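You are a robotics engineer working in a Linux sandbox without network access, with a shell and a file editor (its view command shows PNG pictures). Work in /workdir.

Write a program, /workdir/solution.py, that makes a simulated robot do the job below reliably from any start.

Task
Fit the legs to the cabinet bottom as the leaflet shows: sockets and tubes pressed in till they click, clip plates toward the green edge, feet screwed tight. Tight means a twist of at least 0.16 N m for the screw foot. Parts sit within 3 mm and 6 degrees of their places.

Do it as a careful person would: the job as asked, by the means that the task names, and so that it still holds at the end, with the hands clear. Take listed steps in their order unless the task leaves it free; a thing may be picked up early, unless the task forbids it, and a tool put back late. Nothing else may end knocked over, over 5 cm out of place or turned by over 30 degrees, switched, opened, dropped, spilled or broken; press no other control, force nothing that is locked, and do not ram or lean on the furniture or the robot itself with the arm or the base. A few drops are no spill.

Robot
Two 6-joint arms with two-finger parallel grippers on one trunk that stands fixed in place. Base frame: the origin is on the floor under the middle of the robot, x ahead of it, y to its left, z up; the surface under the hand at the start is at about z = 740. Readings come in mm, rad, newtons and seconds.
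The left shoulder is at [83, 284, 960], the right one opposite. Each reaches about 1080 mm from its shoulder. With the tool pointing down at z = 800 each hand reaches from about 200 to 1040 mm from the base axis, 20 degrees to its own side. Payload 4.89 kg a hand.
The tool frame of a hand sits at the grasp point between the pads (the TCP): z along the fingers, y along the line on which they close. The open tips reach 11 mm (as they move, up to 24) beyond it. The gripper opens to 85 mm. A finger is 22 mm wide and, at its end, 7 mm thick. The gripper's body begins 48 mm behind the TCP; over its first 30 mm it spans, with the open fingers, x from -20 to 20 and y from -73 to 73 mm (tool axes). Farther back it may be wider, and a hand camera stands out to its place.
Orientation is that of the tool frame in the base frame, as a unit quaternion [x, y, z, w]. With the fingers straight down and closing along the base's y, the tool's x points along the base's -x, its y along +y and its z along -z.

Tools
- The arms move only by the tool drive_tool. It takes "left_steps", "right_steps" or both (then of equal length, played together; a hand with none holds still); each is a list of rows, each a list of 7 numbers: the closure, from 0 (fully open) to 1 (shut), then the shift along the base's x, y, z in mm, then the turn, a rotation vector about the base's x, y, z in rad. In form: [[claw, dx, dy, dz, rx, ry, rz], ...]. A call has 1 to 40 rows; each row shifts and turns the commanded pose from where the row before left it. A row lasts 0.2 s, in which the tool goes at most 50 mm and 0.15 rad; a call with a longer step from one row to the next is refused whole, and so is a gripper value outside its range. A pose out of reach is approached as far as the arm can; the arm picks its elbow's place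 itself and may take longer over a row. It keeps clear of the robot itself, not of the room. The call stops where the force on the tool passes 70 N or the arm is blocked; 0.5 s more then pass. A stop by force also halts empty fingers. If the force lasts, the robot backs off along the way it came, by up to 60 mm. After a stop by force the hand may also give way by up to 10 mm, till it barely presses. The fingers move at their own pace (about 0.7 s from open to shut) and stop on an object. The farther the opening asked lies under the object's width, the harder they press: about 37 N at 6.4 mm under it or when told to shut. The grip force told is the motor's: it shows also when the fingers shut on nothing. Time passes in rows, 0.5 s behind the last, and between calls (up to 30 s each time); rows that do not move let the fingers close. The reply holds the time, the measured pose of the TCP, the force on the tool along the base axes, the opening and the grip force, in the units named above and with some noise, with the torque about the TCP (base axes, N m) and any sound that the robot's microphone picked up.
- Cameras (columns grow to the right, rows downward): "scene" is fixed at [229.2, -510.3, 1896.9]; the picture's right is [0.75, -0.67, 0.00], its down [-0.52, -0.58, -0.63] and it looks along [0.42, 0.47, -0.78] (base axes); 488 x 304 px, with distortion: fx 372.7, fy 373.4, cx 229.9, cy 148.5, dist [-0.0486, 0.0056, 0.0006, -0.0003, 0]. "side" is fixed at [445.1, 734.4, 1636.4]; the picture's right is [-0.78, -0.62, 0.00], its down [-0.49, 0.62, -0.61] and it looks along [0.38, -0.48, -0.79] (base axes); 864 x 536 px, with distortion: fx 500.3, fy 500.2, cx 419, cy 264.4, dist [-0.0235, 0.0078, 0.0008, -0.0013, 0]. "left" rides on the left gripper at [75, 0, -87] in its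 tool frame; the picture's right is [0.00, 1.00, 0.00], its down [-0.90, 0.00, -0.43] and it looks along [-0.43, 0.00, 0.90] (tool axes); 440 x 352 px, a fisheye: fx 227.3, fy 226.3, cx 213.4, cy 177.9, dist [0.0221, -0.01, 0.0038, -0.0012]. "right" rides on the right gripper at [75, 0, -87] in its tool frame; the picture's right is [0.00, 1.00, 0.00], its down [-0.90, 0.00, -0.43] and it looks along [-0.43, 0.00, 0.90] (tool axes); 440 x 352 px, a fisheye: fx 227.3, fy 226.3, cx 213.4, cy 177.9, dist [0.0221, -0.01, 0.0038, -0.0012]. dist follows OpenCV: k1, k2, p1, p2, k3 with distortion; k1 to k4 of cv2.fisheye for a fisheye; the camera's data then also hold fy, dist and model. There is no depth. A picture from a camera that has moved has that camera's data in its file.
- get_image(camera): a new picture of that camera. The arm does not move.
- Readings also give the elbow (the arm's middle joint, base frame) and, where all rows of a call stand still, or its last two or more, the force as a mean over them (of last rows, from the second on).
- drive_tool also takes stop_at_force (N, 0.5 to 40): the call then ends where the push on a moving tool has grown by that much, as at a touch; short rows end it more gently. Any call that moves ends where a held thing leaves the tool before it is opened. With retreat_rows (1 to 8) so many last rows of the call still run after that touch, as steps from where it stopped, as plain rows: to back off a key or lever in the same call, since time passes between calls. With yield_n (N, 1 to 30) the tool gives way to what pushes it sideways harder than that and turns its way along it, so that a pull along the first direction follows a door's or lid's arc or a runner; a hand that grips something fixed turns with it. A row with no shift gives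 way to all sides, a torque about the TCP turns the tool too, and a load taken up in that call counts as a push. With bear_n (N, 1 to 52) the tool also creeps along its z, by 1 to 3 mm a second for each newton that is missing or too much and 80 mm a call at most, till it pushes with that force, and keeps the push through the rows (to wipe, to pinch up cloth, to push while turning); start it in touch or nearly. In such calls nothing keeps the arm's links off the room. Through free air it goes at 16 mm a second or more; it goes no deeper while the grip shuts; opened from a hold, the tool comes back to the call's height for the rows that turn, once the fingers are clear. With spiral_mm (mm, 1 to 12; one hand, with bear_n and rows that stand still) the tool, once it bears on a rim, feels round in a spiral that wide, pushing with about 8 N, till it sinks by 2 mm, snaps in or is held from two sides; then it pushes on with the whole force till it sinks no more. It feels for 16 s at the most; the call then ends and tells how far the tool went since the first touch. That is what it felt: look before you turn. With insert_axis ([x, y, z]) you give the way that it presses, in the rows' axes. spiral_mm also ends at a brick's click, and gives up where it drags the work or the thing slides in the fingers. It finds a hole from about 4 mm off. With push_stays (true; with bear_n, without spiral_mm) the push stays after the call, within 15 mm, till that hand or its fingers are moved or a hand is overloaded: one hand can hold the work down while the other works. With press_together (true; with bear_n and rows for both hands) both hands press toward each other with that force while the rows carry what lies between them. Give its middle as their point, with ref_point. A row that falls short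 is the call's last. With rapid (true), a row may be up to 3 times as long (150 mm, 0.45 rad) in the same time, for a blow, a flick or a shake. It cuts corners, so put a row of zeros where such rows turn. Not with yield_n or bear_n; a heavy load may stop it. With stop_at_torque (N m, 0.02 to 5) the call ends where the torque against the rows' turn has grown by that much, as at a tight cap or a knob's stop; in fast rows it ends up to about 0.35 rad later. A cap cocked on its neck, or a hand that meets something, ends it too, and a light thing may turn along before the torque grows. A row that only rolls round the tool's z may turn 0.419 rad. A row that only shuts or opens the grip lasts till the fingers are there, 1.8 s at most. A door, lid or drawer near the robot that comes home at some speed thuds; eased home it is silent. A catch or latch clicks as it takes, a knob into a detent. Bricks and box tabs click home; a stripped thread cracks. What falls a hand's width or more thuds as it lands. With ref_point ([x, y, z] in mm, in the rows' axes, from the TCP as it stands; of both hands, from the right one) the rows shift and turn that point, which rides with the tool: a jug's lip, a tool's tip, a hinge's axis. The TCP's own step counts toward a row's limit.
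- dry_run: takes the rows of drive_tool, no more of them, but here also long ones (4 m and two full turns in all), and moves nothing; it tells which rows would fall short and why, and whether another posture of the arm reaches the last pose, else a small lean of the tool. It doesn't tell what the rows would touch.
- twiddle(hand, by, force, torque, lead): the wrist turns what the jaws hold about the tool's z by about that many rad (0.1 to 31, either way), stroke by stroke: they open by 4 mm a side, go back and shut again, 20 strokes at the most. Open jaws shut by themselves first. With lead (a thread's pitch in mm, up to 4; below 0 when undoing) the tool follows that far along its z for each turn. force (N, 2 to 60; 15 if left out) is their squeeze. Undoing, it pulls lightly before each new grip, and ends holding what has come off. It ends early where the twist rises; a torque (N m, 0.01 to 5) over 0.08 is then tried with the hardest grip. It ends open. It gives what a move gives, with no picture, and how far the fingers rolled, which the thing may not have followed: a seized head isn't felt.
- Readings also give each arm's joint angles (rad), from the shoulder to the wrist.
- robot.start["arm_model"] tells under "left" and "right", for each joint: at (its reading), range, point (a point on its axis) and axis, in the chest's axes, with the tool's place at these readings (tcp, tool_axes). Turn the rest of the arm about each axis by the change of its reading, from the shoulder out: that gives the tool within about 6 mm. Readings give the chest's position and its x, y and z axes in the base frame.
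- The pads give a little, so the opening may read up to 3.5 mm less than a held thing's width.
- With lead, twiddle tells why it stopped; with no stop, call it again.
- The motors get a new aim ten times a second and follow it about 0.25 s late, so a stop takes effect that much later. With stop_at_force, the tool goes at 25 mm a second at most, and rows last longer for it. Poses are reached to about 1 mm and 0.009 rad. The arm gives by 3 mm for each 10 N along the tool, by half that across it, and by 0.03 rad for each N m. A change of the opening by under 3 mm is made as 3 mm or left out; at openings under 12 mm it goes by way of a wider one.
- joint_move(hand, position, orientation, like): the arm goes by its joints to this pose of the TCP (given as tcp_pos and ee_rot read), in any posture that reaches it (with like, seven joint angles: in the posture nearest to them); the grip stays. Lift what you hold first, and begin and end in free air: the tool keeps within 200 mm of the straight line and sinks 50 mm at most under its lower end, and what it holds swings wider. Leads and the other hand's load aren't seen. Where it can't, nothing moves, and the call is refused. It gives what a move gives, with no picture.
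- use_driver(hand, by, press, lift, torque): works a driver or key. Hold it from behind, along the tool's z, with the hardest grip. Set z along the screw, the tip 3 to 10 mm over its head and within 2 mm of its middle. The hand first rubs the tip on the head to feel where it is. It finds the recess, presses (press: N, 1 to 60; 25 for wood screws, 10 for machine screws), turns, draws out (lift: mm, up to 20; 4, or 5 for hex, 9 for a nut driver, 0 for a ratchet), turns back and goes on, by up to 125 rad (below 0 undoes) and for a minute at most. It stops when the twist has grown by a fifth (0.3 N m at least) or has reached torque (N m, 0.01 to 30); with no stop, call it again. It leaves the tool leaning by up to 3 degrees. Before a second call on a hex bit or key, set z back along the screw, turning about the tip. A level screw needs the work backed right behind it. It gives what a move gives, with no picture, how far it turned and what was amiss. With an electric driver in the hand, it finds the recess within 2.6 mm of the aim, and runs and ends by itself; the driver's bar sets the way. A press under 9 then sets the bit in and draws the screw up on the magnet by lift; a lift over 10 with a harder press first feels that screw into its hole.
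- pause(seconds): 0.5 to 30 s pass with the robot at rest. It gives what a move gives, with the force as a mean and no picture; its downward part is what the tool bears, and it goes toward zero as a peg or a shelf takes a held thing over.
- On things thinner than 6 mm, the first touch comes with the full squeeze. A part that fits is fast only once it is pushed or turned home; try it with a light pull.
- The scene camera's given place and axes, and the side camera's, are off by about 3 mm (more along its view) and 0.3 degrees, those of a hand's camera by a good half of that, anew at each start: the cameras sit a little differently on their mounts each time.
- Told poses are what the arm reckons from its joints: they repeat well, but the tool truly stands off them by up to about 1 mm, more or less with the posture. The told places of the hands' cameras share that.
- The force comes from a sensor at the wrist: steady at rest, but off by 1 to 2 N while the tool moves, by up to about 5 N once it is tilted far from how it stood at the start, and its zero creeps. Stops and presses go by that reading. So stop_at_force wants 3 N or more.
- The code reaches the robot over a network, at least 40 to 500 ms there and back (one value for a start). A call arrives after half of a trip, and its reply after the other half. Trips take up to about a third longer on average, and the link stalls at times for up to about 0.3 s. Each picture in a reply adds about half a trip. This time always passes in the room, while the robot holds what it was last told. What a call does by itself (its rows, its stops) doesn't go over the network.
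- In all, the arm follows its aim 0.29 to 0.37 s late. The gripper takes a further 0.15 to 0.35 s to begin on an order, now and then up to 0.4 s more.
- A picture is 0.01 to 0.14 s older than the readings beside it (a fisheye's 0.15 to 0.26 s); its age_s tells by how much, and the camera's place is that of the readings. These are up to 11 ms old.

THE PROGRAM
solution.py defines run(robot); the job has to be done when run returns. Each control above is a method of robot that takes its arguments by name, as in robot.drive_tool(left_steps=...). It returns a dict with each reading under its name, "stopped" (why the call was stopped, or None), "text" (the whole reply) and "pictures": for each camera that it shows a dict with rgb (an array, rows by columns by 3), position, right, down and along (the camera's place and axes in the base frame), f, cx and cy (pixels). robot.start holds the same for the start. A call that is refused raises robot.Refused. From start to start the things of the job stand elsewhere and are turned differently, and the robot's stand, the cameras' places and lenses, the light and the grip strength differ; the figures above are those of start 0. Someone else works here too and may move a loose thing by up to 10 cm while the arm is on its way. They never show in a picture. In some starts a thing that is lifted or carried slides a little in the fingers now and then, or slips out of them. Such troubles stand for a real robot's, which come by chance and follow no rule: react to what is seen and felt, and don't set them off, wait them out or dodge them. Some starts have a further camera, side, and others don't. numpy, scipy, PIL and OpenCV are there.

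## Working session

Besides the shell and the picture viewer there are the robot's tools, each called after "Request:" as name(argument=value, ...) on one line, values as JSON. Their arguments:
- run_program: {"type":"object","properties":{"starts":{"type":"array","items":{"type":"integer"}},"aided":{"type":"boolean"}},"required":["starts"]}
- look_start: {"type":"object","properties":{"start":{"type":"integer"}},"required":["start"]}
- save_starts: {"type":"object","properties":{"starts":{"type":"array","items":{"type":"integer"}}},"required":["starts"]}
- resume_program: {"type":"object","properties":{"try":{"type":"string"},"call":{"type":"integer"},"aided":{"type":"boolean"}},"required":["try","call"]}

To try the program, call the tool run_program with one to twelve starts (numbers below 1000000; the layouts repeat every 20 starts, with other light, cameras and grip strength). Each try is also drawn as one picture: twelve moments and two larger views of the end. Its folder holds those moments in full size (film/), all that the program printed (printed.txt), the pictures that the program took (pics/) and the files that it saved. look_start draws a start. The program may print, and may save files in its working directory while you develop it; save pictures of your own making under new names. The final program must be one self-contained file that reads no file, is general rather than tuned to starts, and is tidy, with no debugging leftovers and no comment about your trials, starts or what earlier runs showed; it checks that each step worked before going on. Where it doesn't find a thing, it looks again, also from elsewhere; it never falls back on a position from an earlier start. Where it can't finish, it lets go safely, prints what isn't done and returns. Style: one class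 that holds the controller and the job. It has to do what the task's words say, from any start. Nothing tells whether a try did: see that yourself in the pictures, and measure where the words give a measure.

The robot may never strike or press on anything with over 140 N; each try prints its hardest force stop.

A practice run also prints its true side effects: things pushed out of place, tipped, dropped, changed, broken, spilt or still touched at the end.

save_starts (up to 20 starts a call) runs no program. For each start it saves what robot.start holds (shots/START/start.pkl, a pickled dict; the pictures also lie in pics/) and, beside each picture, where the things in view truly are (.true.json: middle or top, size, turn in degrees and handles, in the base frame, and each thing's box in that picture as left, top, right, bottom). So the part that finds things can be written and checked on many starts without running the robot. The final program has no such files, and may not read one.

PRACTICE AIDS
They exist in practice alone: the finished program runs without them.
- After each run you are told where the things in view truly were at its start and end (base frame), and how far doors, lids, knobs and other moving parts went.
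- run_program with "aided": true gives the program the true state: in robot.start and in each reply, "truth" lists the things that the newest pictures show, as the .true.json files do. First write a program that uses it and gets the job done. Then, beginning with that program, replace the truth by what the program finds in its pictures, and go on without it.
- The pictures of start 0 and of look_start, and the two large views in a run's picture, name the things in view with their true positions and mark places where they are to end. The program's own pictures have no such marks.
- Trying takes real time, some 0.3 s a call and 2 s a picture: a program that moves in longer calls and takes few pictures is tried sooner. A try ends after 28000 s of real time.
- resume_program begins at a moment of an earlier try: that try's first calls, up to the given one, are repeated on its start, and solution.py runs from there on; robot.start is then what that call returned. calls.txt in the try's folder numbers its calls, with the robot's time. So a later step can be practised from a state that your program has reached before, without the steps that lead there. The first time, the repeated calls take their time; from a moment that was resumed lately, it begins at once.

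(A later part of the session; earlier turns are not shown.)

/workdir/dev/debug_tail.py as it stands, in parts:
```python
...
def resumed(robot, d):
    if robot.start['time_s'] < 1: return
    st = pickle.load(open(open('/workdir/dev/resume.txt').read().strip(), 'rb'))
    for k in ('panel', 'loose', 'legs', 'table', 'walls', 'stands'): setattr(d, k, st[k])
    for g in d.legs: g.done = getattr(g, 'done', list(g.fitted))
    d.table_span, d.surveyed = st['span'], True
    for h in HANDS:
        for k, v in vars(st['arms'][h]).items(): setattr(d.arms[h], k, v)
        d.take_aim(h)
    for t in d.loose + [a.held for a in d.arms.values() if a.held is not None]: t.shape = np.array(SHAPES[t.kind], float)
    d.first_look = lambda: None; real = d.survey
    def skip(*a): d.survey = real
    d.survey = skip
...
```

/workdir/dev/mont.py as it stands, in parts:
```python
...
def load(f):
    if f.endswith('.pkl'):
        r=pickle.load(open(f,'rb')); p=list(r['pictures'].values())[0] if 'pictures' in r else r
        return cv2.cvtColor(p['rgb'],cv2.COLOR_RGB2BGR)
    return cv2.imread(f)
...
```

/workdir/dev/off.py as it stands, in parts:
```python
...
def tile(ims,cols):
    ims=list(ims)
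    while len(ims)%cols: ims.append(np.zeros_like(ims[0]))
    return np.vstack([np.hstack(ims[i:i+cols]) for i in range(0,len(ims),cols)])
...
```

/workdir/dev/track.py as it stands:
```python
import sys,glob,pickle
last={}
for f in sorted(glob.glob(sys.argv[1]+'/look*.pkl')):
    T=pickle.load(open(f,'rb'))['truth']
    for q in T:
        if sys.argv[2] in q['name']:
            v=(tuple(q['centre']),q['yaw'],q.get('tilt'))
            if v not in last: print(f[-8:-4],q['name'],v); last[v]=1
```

View /tmp/a.png

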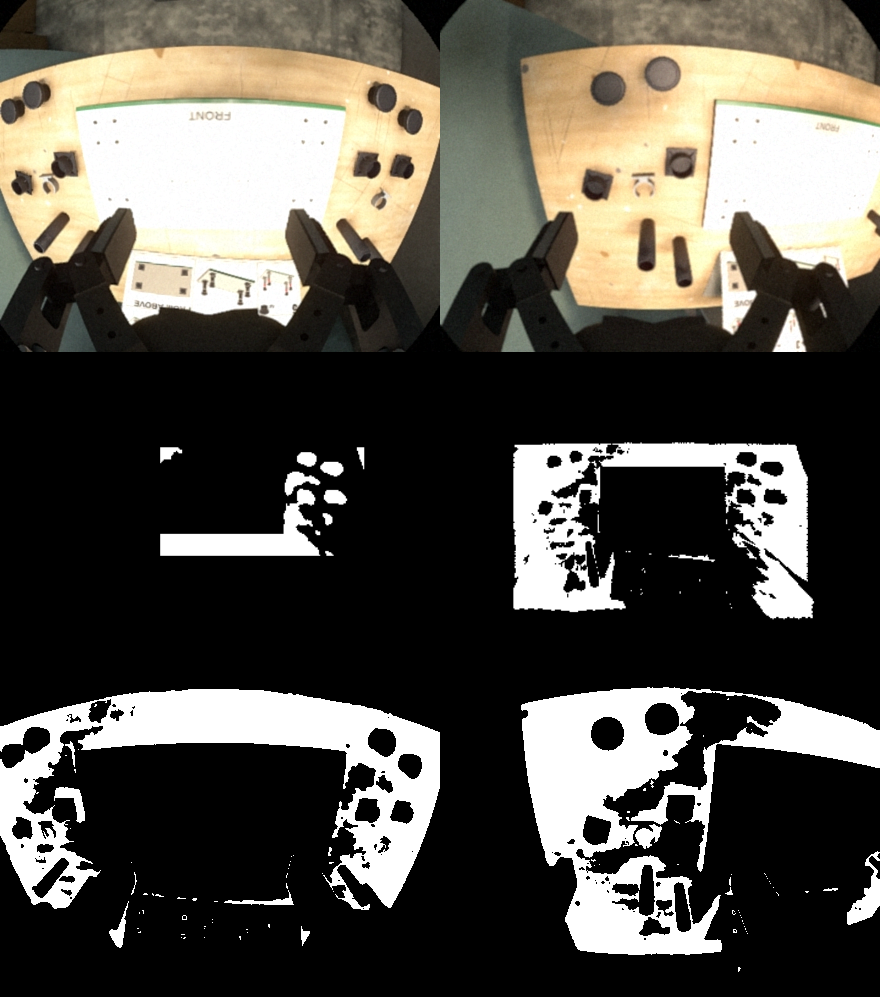

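```bash
cd /workdir; for s in 26 29; do echo == $s; grep -E '^[0-9]+ (SURVEY|SETBACK)' runs/015_start$s/calls.log | cut -c1-420 | head -12; done; cat > /tmp/a.py <<'E'
import sys; sys.path.insert(0,'/workdir/dev')
from off import *
ims=[]
for s in range(21,33):
    F=sorted(glob.glob(f'runs/015_start{s}/look*.pkl'))
    for f in F[:2]:
        d=pickle.load(open(f,'rb')); im=d['picture']['rgb'][...,::-1].copy(); im=cv2.resize(im,None,fx=.7,fy=.7,interpolation=cv2.INTER_AREA); cv2.putText(im,str(s),(5,20),0,.6,(0,0,255),2); ims.append(im)
cv2.imwrite('/tmp/a.png',tile(ims,6))
E
python3 /tmp/a.py
```

```text
== 26
28 SURVEY [793.3 173.9 759.2] [ 568. -421. 1263.  769.] [('f', 643, -227, 0.83), ('s', 750, -275, 0.78), ('t', 1030, -124, 0.76), ('s', 840, 621, 0.73), ('t', 950, -202, 0.72), ('t', 968, 497, 0.7), ('f', 685, 493, 0.66), ('t', 916, 631, 0.66), ('s', 770, 508, 0.65), ('f', 687, 618, 0.65), ('c', 875, 485, 0.49)]
75 SETBACK a tube isn't where it was
99 SURVEY [792.1 174.9 758.3] [ 568. -421. 1263.  769.] [('f', 643, -228, 0.81), ('t', 1030, -124, 0.74), ('s', 750, -275, 0.74), ('t', 967, 497, 0.72), ('t', 915, 631, 0.7), ('f', 685, 493, 0.66), ('f', 687, 618, 0.65), ('c', 874, 485, 0.49)]
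120 SETBACK no loose socket is in sight
144 SURVEY [790.3 170.2 759.2] [ 568. -421. 1263.  769.] [('f', 643, -228, 0.84), ('t', 915, 631, 0.71), ('t', 967, 497, 0.71), ('f', 687, 618, 0.66), ('f', 685, 493, 0.66), ('c', 874, 485, 0.5)]
144 SETBACK no loose socket is in sight
168 SURVEY [789.9 169.6 759.2] [ 568. -421. 1263.  769.] [('f', 643, -228, 0.84), ('t', 967, 497, 0.73), ('t', 1031, -124, 0.72), ('t', 950, -201, 0.71), ('t', 916, 631, 0.68), ('f', 687, 618, 0.64), ('f', 685, 494, 0.57), ('c', 874, 485, 0.53)]
168 SETBACK no loose socket is in sight
193 SURVEY [790.1 170.8 759.2] [ 568. -421. 1263.  769.] [('f', 643, -228, 0.82), ('t', 1031, -124, 0.71), ('t', 967, 498, 0.7), ('t', 950, -202, 0.7), ('f', 685, 494, 0.67), ('f', 687, 618, 0.67), ('t', 916, 631, 0.64), ('c', 874, 485, 0.45)]
193 SETBACK no loose socket is in sight
218 SURVEY [788.2 171.8 759.2] [ 568. -421. 1263.  769.] [('f', 643, -227, 0.85), ('t', 1030, -124, 0.8), ('t', 916, 631, 0.8), ('f', 654, -134, 0.78), ('f', 687, 617, 0.77), ('s', 740, -141, 0.74), ('t', 968, 497, 0.73), ('t', 950, -201, 0.7), ('f', 685, 493, 0.66), ('c', 875, 485, 0.53), ('t', 906, 620, 0.5)]
242 SETBACK a tube isn't where it was
== 29
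28 SURVEY [794.1 174.3 758.7] [ 569. -426. 1269.  774.] [('f', 663, 469, 0.93), ('s', 844, 627, 0.93), ('f', 665, 603, 0.93), ('t', 1051, 428, 0.88), ('s', 759, 490, 0.87), ('t', 1022, 552, 0.86), ('f', 657, -131, 0.78), ('t', 891, -267, 0.75), ('s', 776, -284, 0.72), ('s', 763, -137, 0.72), ('f', 676, -261, 0.71), ('t', 883, -118, 0.69), ('c', 940, 512, 0.65), ('c', 860, -189, 0.43)]
39 SETBACK the jaws didn't close on the socket
62 SURVEY [794.2 174.3 758.7] [ 569. -426. 1269.  774.] [('f', 663, 469, 0.95), ('f', 665, 603, 0.94), ('s', 845, 627, 0.93), ('t', 1051, 428, 0.86), ('t', 1021, 552, 0.86), ('s', 856, 466, 0.82), ('f', 657, -131, 0.79), ('f', 677, -261, 0.75), ('s', 777, -284, 0.75), ('t', 891, -267, 0.75), ('s', 763, -137, 0.73), ('t', 883, -118, 0.68), ('c', 940, 512, 0.65), ('c', 860, -189, 0.44)]
121 SETBACK the rear right holes aren't where they were
145 SURVEY [794.5 174.2 759.1] [ 569. -426. 1269.  774.] [('f', 663, 469, 0.94), ('f', 665, 603, 0.92), ('t', 1022, 552, 0.87), ('t', 1051, 428, 0.87), ('s', 777, -284, 0.82), ('f', 657, -131, 0.82), ('f', 677, -261, 0.76), ('t', 891, -268, 0.74), ('t', 882, -118, 0.67), ('c', 940, 512, 0.65), ('c', 860, -189, 0.42)]
147 SETBACK the rear right holes aren't where they were
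171 SURVEY [794.5 174.  759.1] [ 569. -426. 1269.  774.] [('f', 665, 603, 0.89), ('t', 1022, 552, 0.87), ('t', 1051, 428, 0.86), ('f', 663, 469, 0.83), ('f', 657, -131, 0.81), ('s', 777, -284, 0.8), ('f', 677, -261, 0.78), ('t', 883, -117, 0.74), ('t', 891, -267, 0.73), ('c', 940, 512, 0.67), ('c', 860, -189, 0.57)]
188 SETBACK the rear right holes aren't where they were
212 SURVEY [795.1 173.8 759.1] [ 569. -426. 1269.  774.] [('f', 665, 603, 0.92), ('f', 663, 469, 0.85), ('t', 1051, 428, 0.85), ('t', 1021, 552, 0.81), ('f', 677, -261, 0.79), ('s', 777, -284, 0.78), ('f', 658, -131, 0.77), ('t', 891, -268, 0.74), ('t', 882, -119, 0.65), ('c', 940, 512, 0.61), ('c', 859, -189, 0.39)]
234 SETBACK a tube isn't where it was
258 SURVEY [794.5 174.1 759.3] [ 569. -426. 1269.  774.] [('f', 663, 469, 0.92), ('f', 665, 603, 0.9), ('t', 1022, 552, 0.86), ('t', 1051, 428, 0.84), ('f', 657, -131, 0.8), ('f', 677, -261, 0.76), ('s', 776, -284, 0.74), ('t', 891, -267, 0.73), ('t', 883, -118, 0.68), ('c', 940, 512, 0.64), ('c', 860, -189, 0.43)]
263 SETBACK a tube isn't where it was
```

View /tmp/a.png

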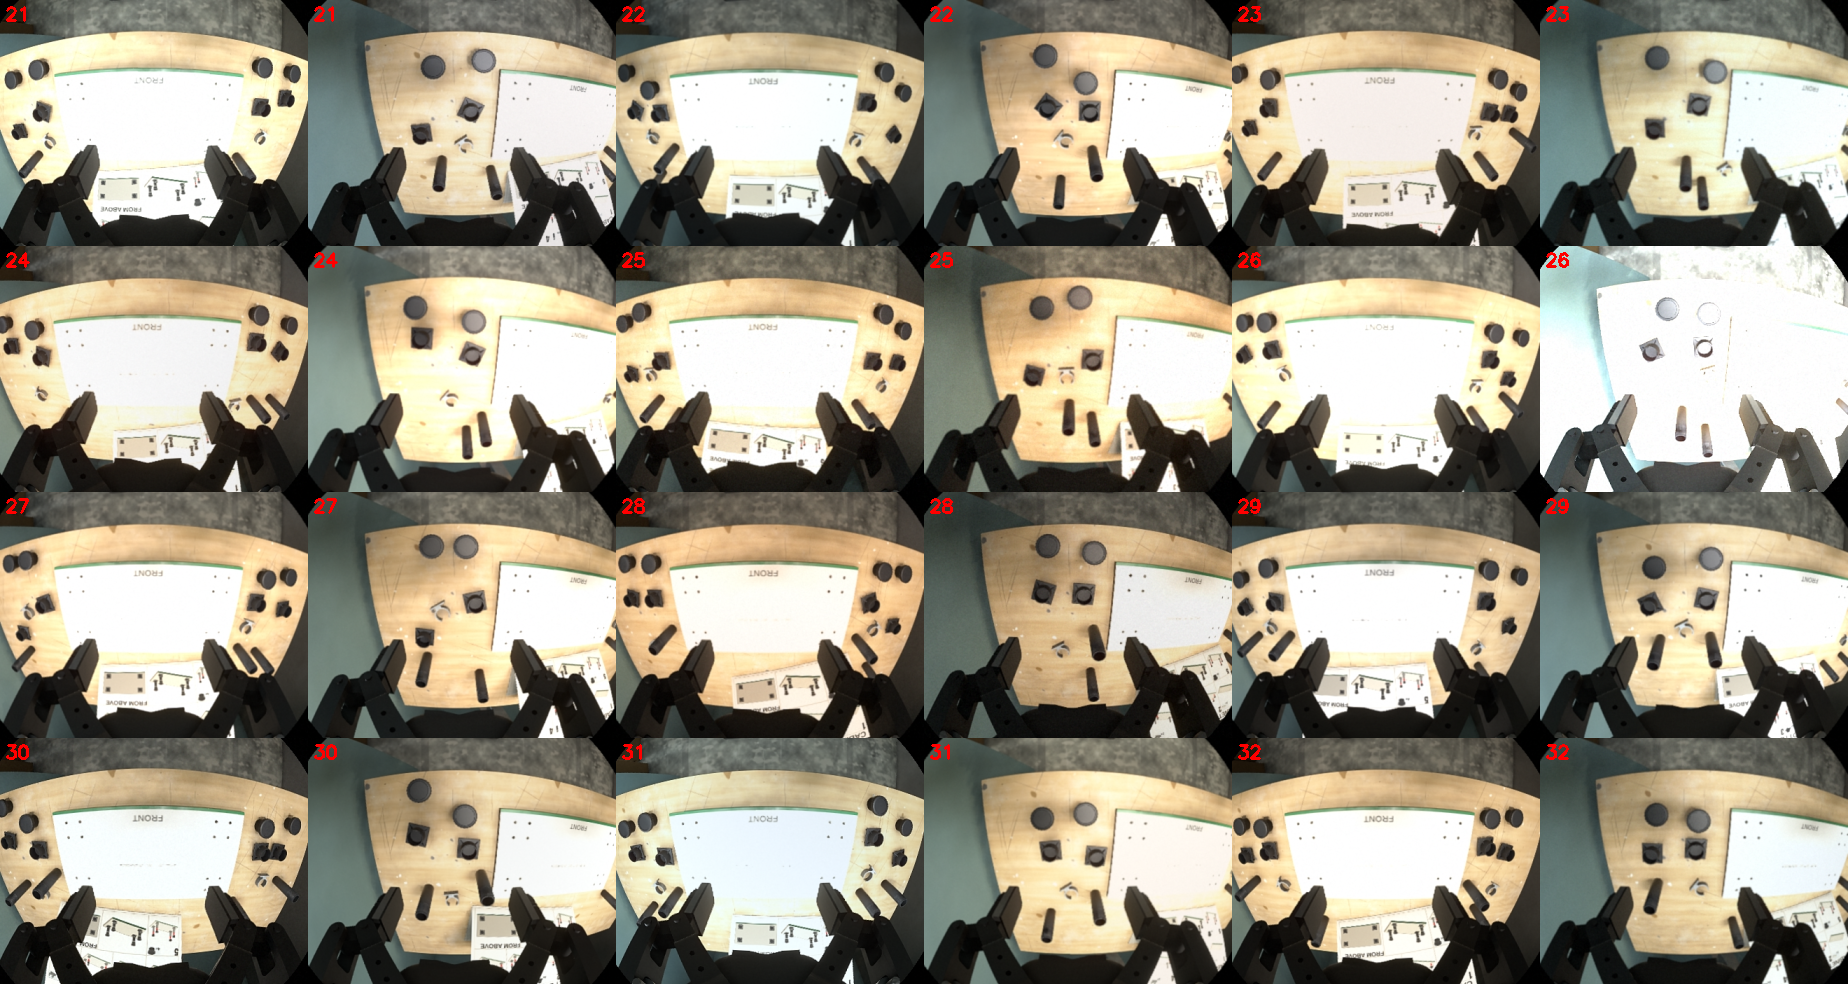

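```bash
cd /workdir; cat > /tmp/a.py <<'E'
import sys; sys.path.insert(0,'/workdir/dev')
from off import *
ims=[]
s=26
F=sorted(glob.glob(f'runs/015_start{s}/look*.pkl'))
for f in F:
    d=pickle.load(open(f,'rb'))
    if d['hand']!='right': continue
    im=d['picture']['rgb'][...,::-1].copy(); im=cv2.resize(im,None,fx=.6,fy=.6,interpolation=cv2.INTER_AREA); cv2.putText(im,f[-8:-4],(5,20),0,.6,(0,0,255),2); ims.append(im)
print(len(ims), d['picture'].keys())
cv2.imwrite('/tmp/a.png',tile(ims[:42],7))
E
python3 /tmp/a.py; ls runs/015_start26/pics | head
```

```text
102 dict_keys(['position', 'right', 'down', 'along', 'f', 'cx', 'cy', 'fy', 'dist', 'model', 'age_s', 'rgb'])
000_left.json
000_left.png
000_right.json
000_right.png
000_scene.json
000_scene.png
000_side.json
000_side.png
003_left.json
003_left.png
```

View /tmp/a.png

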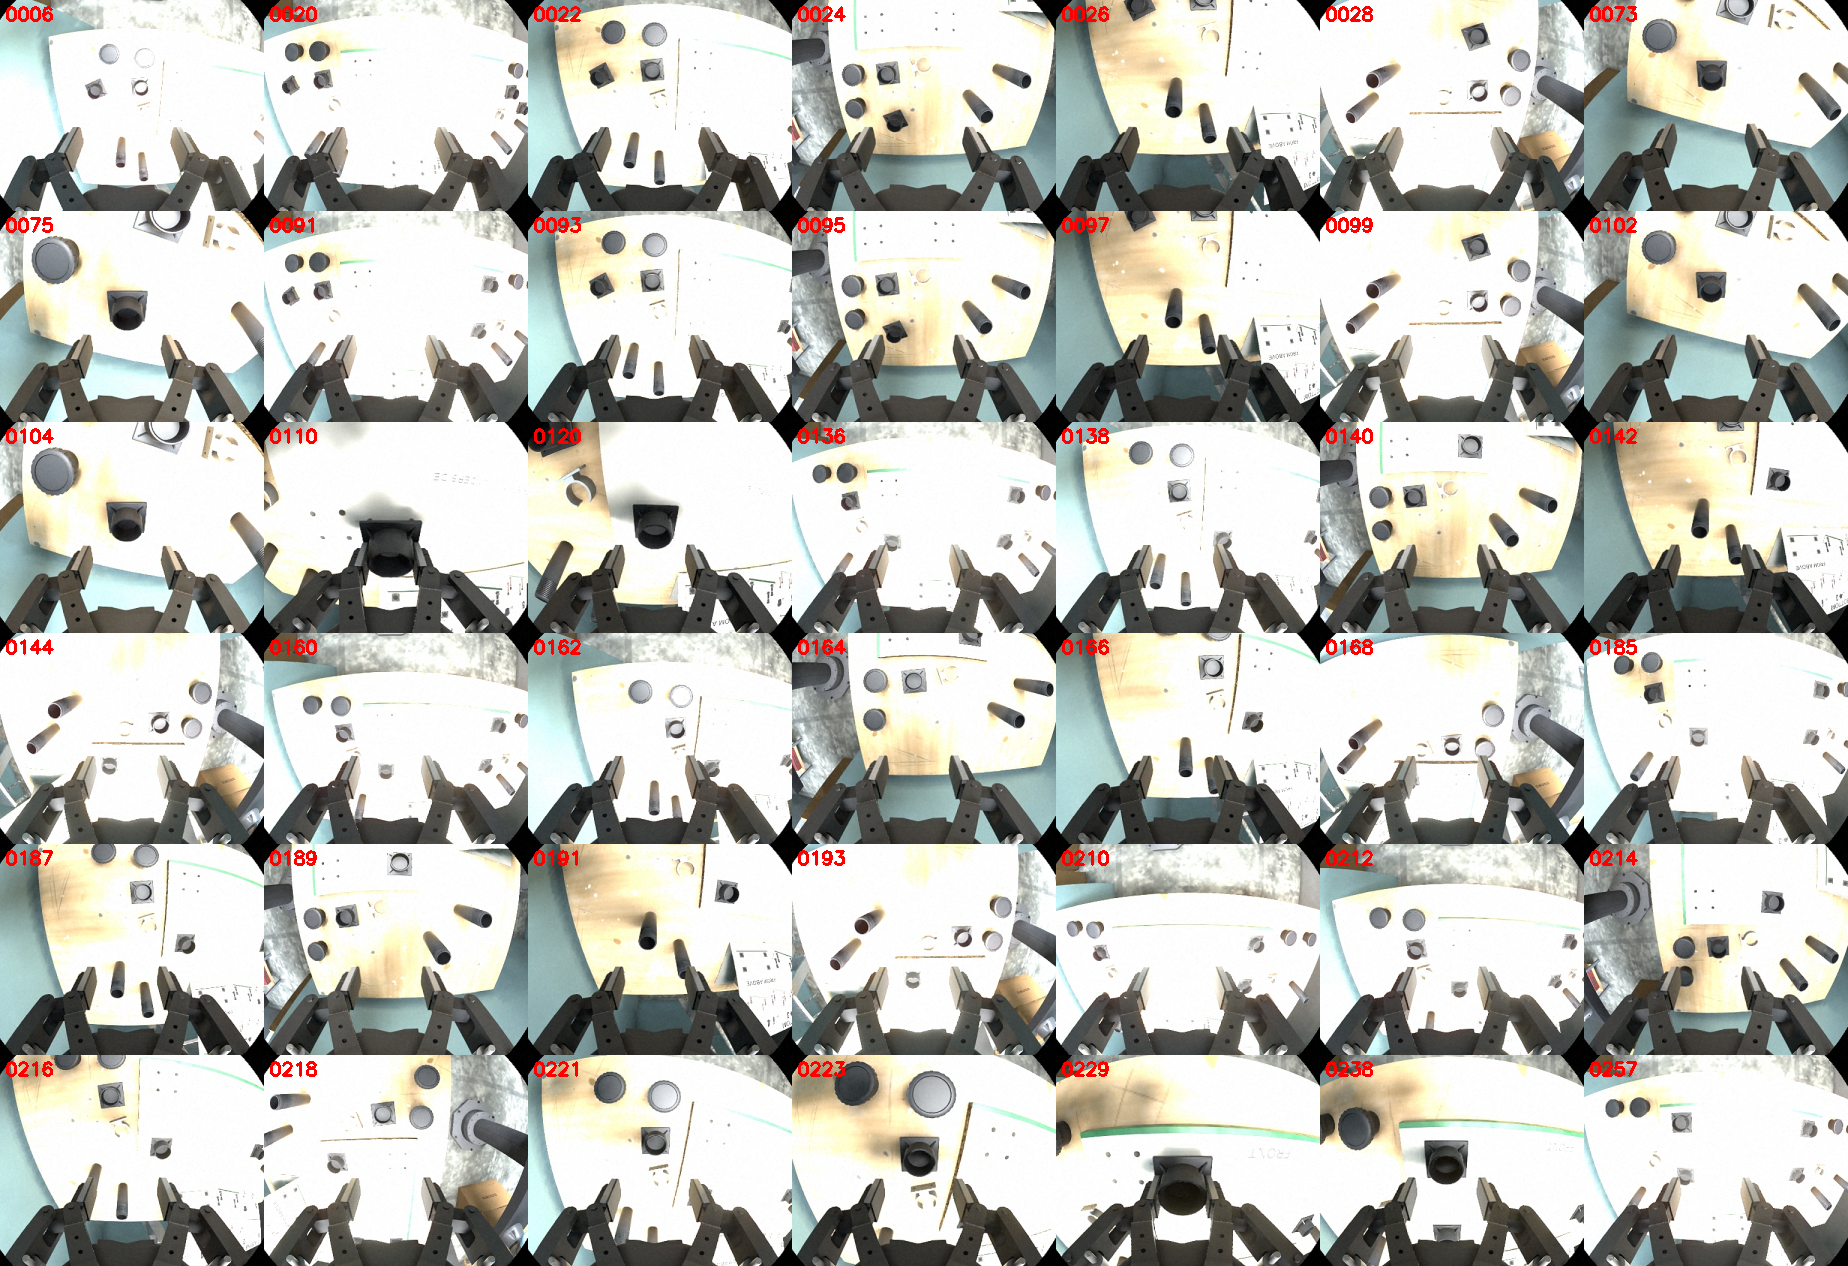

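```bash
cd /workdir; for s in 24 30; do echo == $s; grep -E '^(18[6-9]|19[0-7]) ' runs/015_start$s/calls.log | cut -c1-330; done; for s in 22 24 28 23; do echo == $s; python3 dev/track.py runs/015_start$s clip | awk '$0 ~ /79[0-9]/' | cut -c1-90 | head -24; grep -E 'SET (clip|foot)' runs/015_start$s/calls.log | cut -c1-40 | tr '\n' ';'; echo; done
```

```text
== 24
186 401.1 r 14  [993.9, -148.3, 921.1] [0.1, -34.8, -0.0] F [3.1, 1.4, 0.9] T -0.12 w 51.2 0.0 
187 402.8 r 3  [993.9, -148.3, 921.2] [0.1, -34.8, -0.0] F [3.1, 1.3, 1.0] T -0.12 w 60.0 0.1 
189 404.5 r 4  [994.4, -148.9, 902.7] [0.1, -34.8, -0.0] F [3.3, 1.6, 1.1] T -0.13 w 60.0 0.0 
190 PICK tube right w 33.5 [ 0. 35.] share 0.74 moved [ 0.4  1.3 -0.5] err [-0.3  0.6  0.3] yaw -0.0 tilt 0.0/0
191 406.2 r 4  [1003.0, -147.5, 889.7] [0.2, -35.3, -0.2] F [3.1, 1.4, 0.8] T -0.12 w 60.0 0.1 
192 410.1 r 16 {'stop_at_force': 4.0} [1034.5, -147.2, 845.5] [0.2, -35.3, -0.2] F [3.0, 1.4, 1.5] T -0.11 w 60.0 0.0 
193 412.1 r 3  [1034.5, -147.1, 845.4] [0.1, -35.2, -0.0] F [3.0, 1.3, 0.7] T -0.11 w 33.2 36.9 
194 413.6 r 4  [1034.6, -147.1, 870.0] [0.1, -35.2, -0.0] F [3.0, 1.6, 0.1] T -0.14 w 33.2 36.1 
195 418.6 r 24  [679.7, 53.6, 912.0] [19.3, -35.5, 0.1] F [3.0, 1.6, 1.5] T -0.03 w 21.6 0.9 ['heard: thud', 'stopped in row 23 (right hand): the held thing left the tool; the commanded']
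195 SETBACK the tube slipped out of the right hand
196 419.7 l 2  [505.2, 499.4, 1041.6] [0.1, 0.2, -0.1] F [0.1, 1.2, -0.4] T 0.0 w 52.0 0.1 
197 420.8 r 2  [679.7, 53.5, 912.0] [19.3, -35.5, 0.1] F [3.3, 1.4, 1.3] T 0.0 w 0.0 29.5 
== 30
186 380.3 r 4  [868.8, -18.3, 915.1] [9.9, -10.0, -0.1] F [-0.5, -1.1, -0.3] T 0.01 w 51.2 0.0 
187 CHECK tube share 0.55 [-0.3  0.3  0.5] yaw 1.0
188 385.8 r 21  [887.8, -235.5, 919.9] [-69.9, -25.0, -0.1] F [0.1, -1.8, 0.7] T 0.04 w 51.2 0.2 
189 387.3 r 3  [887.7, -235.5, 919.9] [-69.9, -25.0, -0.1] F [0.1, -1.6, 0.3] T 0.03 w 60.1 0.1 
191 388.9 r 4  [887.9, -235.6, 908.7] [-69.9, -25.0, -0.1] F [-0.3, -1.8, 0.5] T 0.07 w 60.1 0.0 
192 PICK tube right w 33.5 [-70.  25.] share 0.84 moved [ 0.3 -0.7 -0.1] err [ 0.1 -0.1 -0.3] yaw 0.0 tilt 0.0/0
193 390.5 r 4  [890.7, -242.5, 894.6] [-69.9, -25.0, -0.1] F [-0.4, -1.7, 0.4] T 0.06 w 60.1 0.0 
194 394.4 r 16 {'stop_at_force': 4.0} [898.0, -264.0, 845.0] [-69.9, -25.0, -0.1] F [-0.2, -1.8, 0.4] T 0.06 w 60.1 0.1 
195 396.3 r 3  [898.0, -263.9, 845.2] [-69.9, -25.0, -0.1] F [-0.1, -2.0, 1.0] T 0.06 w 33.7 38.0 
196 397.8 r 4  [898.1, -264.1, 870.1] [-69.9, -25.0, -0.1] F [0.4, -2.3, -0.2] T 0.01 w 33.7 38.1 
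197 399.3 r 26  [882.1, -253.8, 909.9] [-69.9, -25.0, -0.1] F [0.4, -2.8, 0.1] T 0.03 w 0.0 30.8 ['stopped in row 4 (right hand): the held thing left the tool; the commanded ']
197 SETBACK the tube slipped out of the right hand
== 22
0257 kickboard clip ((707.0, 361.0, 797.0), -90.0, 0)
0272 kickboard clip ((759.0, 97.0, 791.0), -73.0, 0)
0297 kickboard clip ((709.0, -20.0, 797.0), -90.0, 0)
0318 kickboard clip ((706.0, 360.0, 797.0), -90.0, 0)
0318 kickboard clip ((708.0, -20.0, 797.0), -90.0, 0)
0355 kickboard clip ((708.0, 361.0, 797.0), -90.0, 0)
0355 kickboard clip ((708.0, -19.0, 797.0), -82.0, 0)
0375 kickboard clip ((707.0, 360.0, 797.0), -90.0, 0)
0375 kickboard clip ((708.0, -20.0, 797.0), -82.0, 0)
0414 kickboard clip ((709.0, 361.0, 797.0), -90.0, 0)
0435 kickboard clip ((707.0, -19.0, 797.0), -82.0, 0)
0514 kickboard clip ((709.0, 360.0, 797.0), -90.0, 0)
0514 kickboard clip ((709.0, -20.0, 797.0), -82.0, 0)
0534 kickboard clip ((707.0, -21.0, 797.0), -82.0, 0)
0569 kickboard clip ((709.0, -21.0, 797.0), -82.0, 0)
253 SET clip front left rim False click ;293 SET clip front right rim False click;314 SET foot rear left rim False click F;371 SET foot front left rim False click ;431 SET foot rear right rim False click ;530 SET foot front right rim False click;
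== 24
0297 kickboard clip ((710.0, 365.0, 797.0), -90.0, 0)
0479 kickboard clip ((708.0, 365.0, 797.0), -90.0, 0)
0517 kickboard clip ((709.0, 364.0, 797.0), -82.0, 0)
0537 kickboard clip ((708.0, 364.0, 797.0), -82.0, 0)
0573 kickboard clip ((710.0, 364.0, 797.0), -82.0, 0)
293 SET clip front left rim False click ;475 SET foot rear left rim False click F;533 SET foot front left rim False click ;590 SET foot rear right rim False click ;
== 28
0225 kickboard clip ((709.0, 364.0, 797.0), -90.0, 0)
0237 kickboard clip ((760.0, 103.0, 790.0), -74.0, 0)
0262 kickboard clip ((708.0, -16.0, 797.0), -90.0, 0)
0283 kickboard clip ((708.0, 364.0, 797.0), -90.0, 0)
0415 kickboard clip ((709.0, 365.0, 797.0), -86.0, 0)
0441 kickboard clip ((709.0, 364.0, 797.0), -86.0, 0)
0441 kickboard clip ((707.0, -16.0, 797.0), -90.0, 0)
0517 kickboard clip ((710.0, 363.0, 797.0), -86.0, 0)
0517 kickboard clip ((708.0, -18.0, 797.0), -83.0, 0)
0537 kickboard clip ((709.0, 363.0, 797.0), -87.0, 0)
0574 kickboard clip ((709.0, -18.0, 797.0), -83.0, 0)
221 SET clip front left rim False click ;258 SET clip front right rim False click;279 SET foot rear left rim False click F;375 SET foot front left rim False click ;437 SET foot rear right rim False click ;533 SET foot front right rim False click;
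== 23
0251 kickboard clip ((699.0, 358.0, 797.0), -89.0, 0)
0273 kickboard clip ((698.0, -22.0, 797.0), -90.0, 0)
0358 kickboard clip ((700.0, 359.0, 797.0), -89.0, 0)
0358 kickboard clip ((698.0, -21.0, 797.0), -90.0, 0)
0378 kickboard clip ((698.0, 358.0, 797.0), -89.0, 0)
0417 kickboard clip ((700.0, 358.0, 797.0), -89.0, 0)
0417 kickboard clip ((698.0, -21.0, 797.0), -85.0, 0)
0496 kickboard clip ((699.0, -22.0, 797.0), -85.0, 0)
0518 kickboard clip ((699.0, 355.0, 797.0), -86.0, 0)
0518 kickboard clip ((698.0, -25.0, 797.0), -86.0, 0)
0548 kickboard clip ((696.0, -25.0, 797.0), -86.0, 0)
247 SET clip front left rim False click ;269 SET clip front right rim False click;319 SET foot rear left rim False click F;374 SET foot front left rim False click ;434 SET foot rear right rim False click ;544 SET foot front right rim False click;
```

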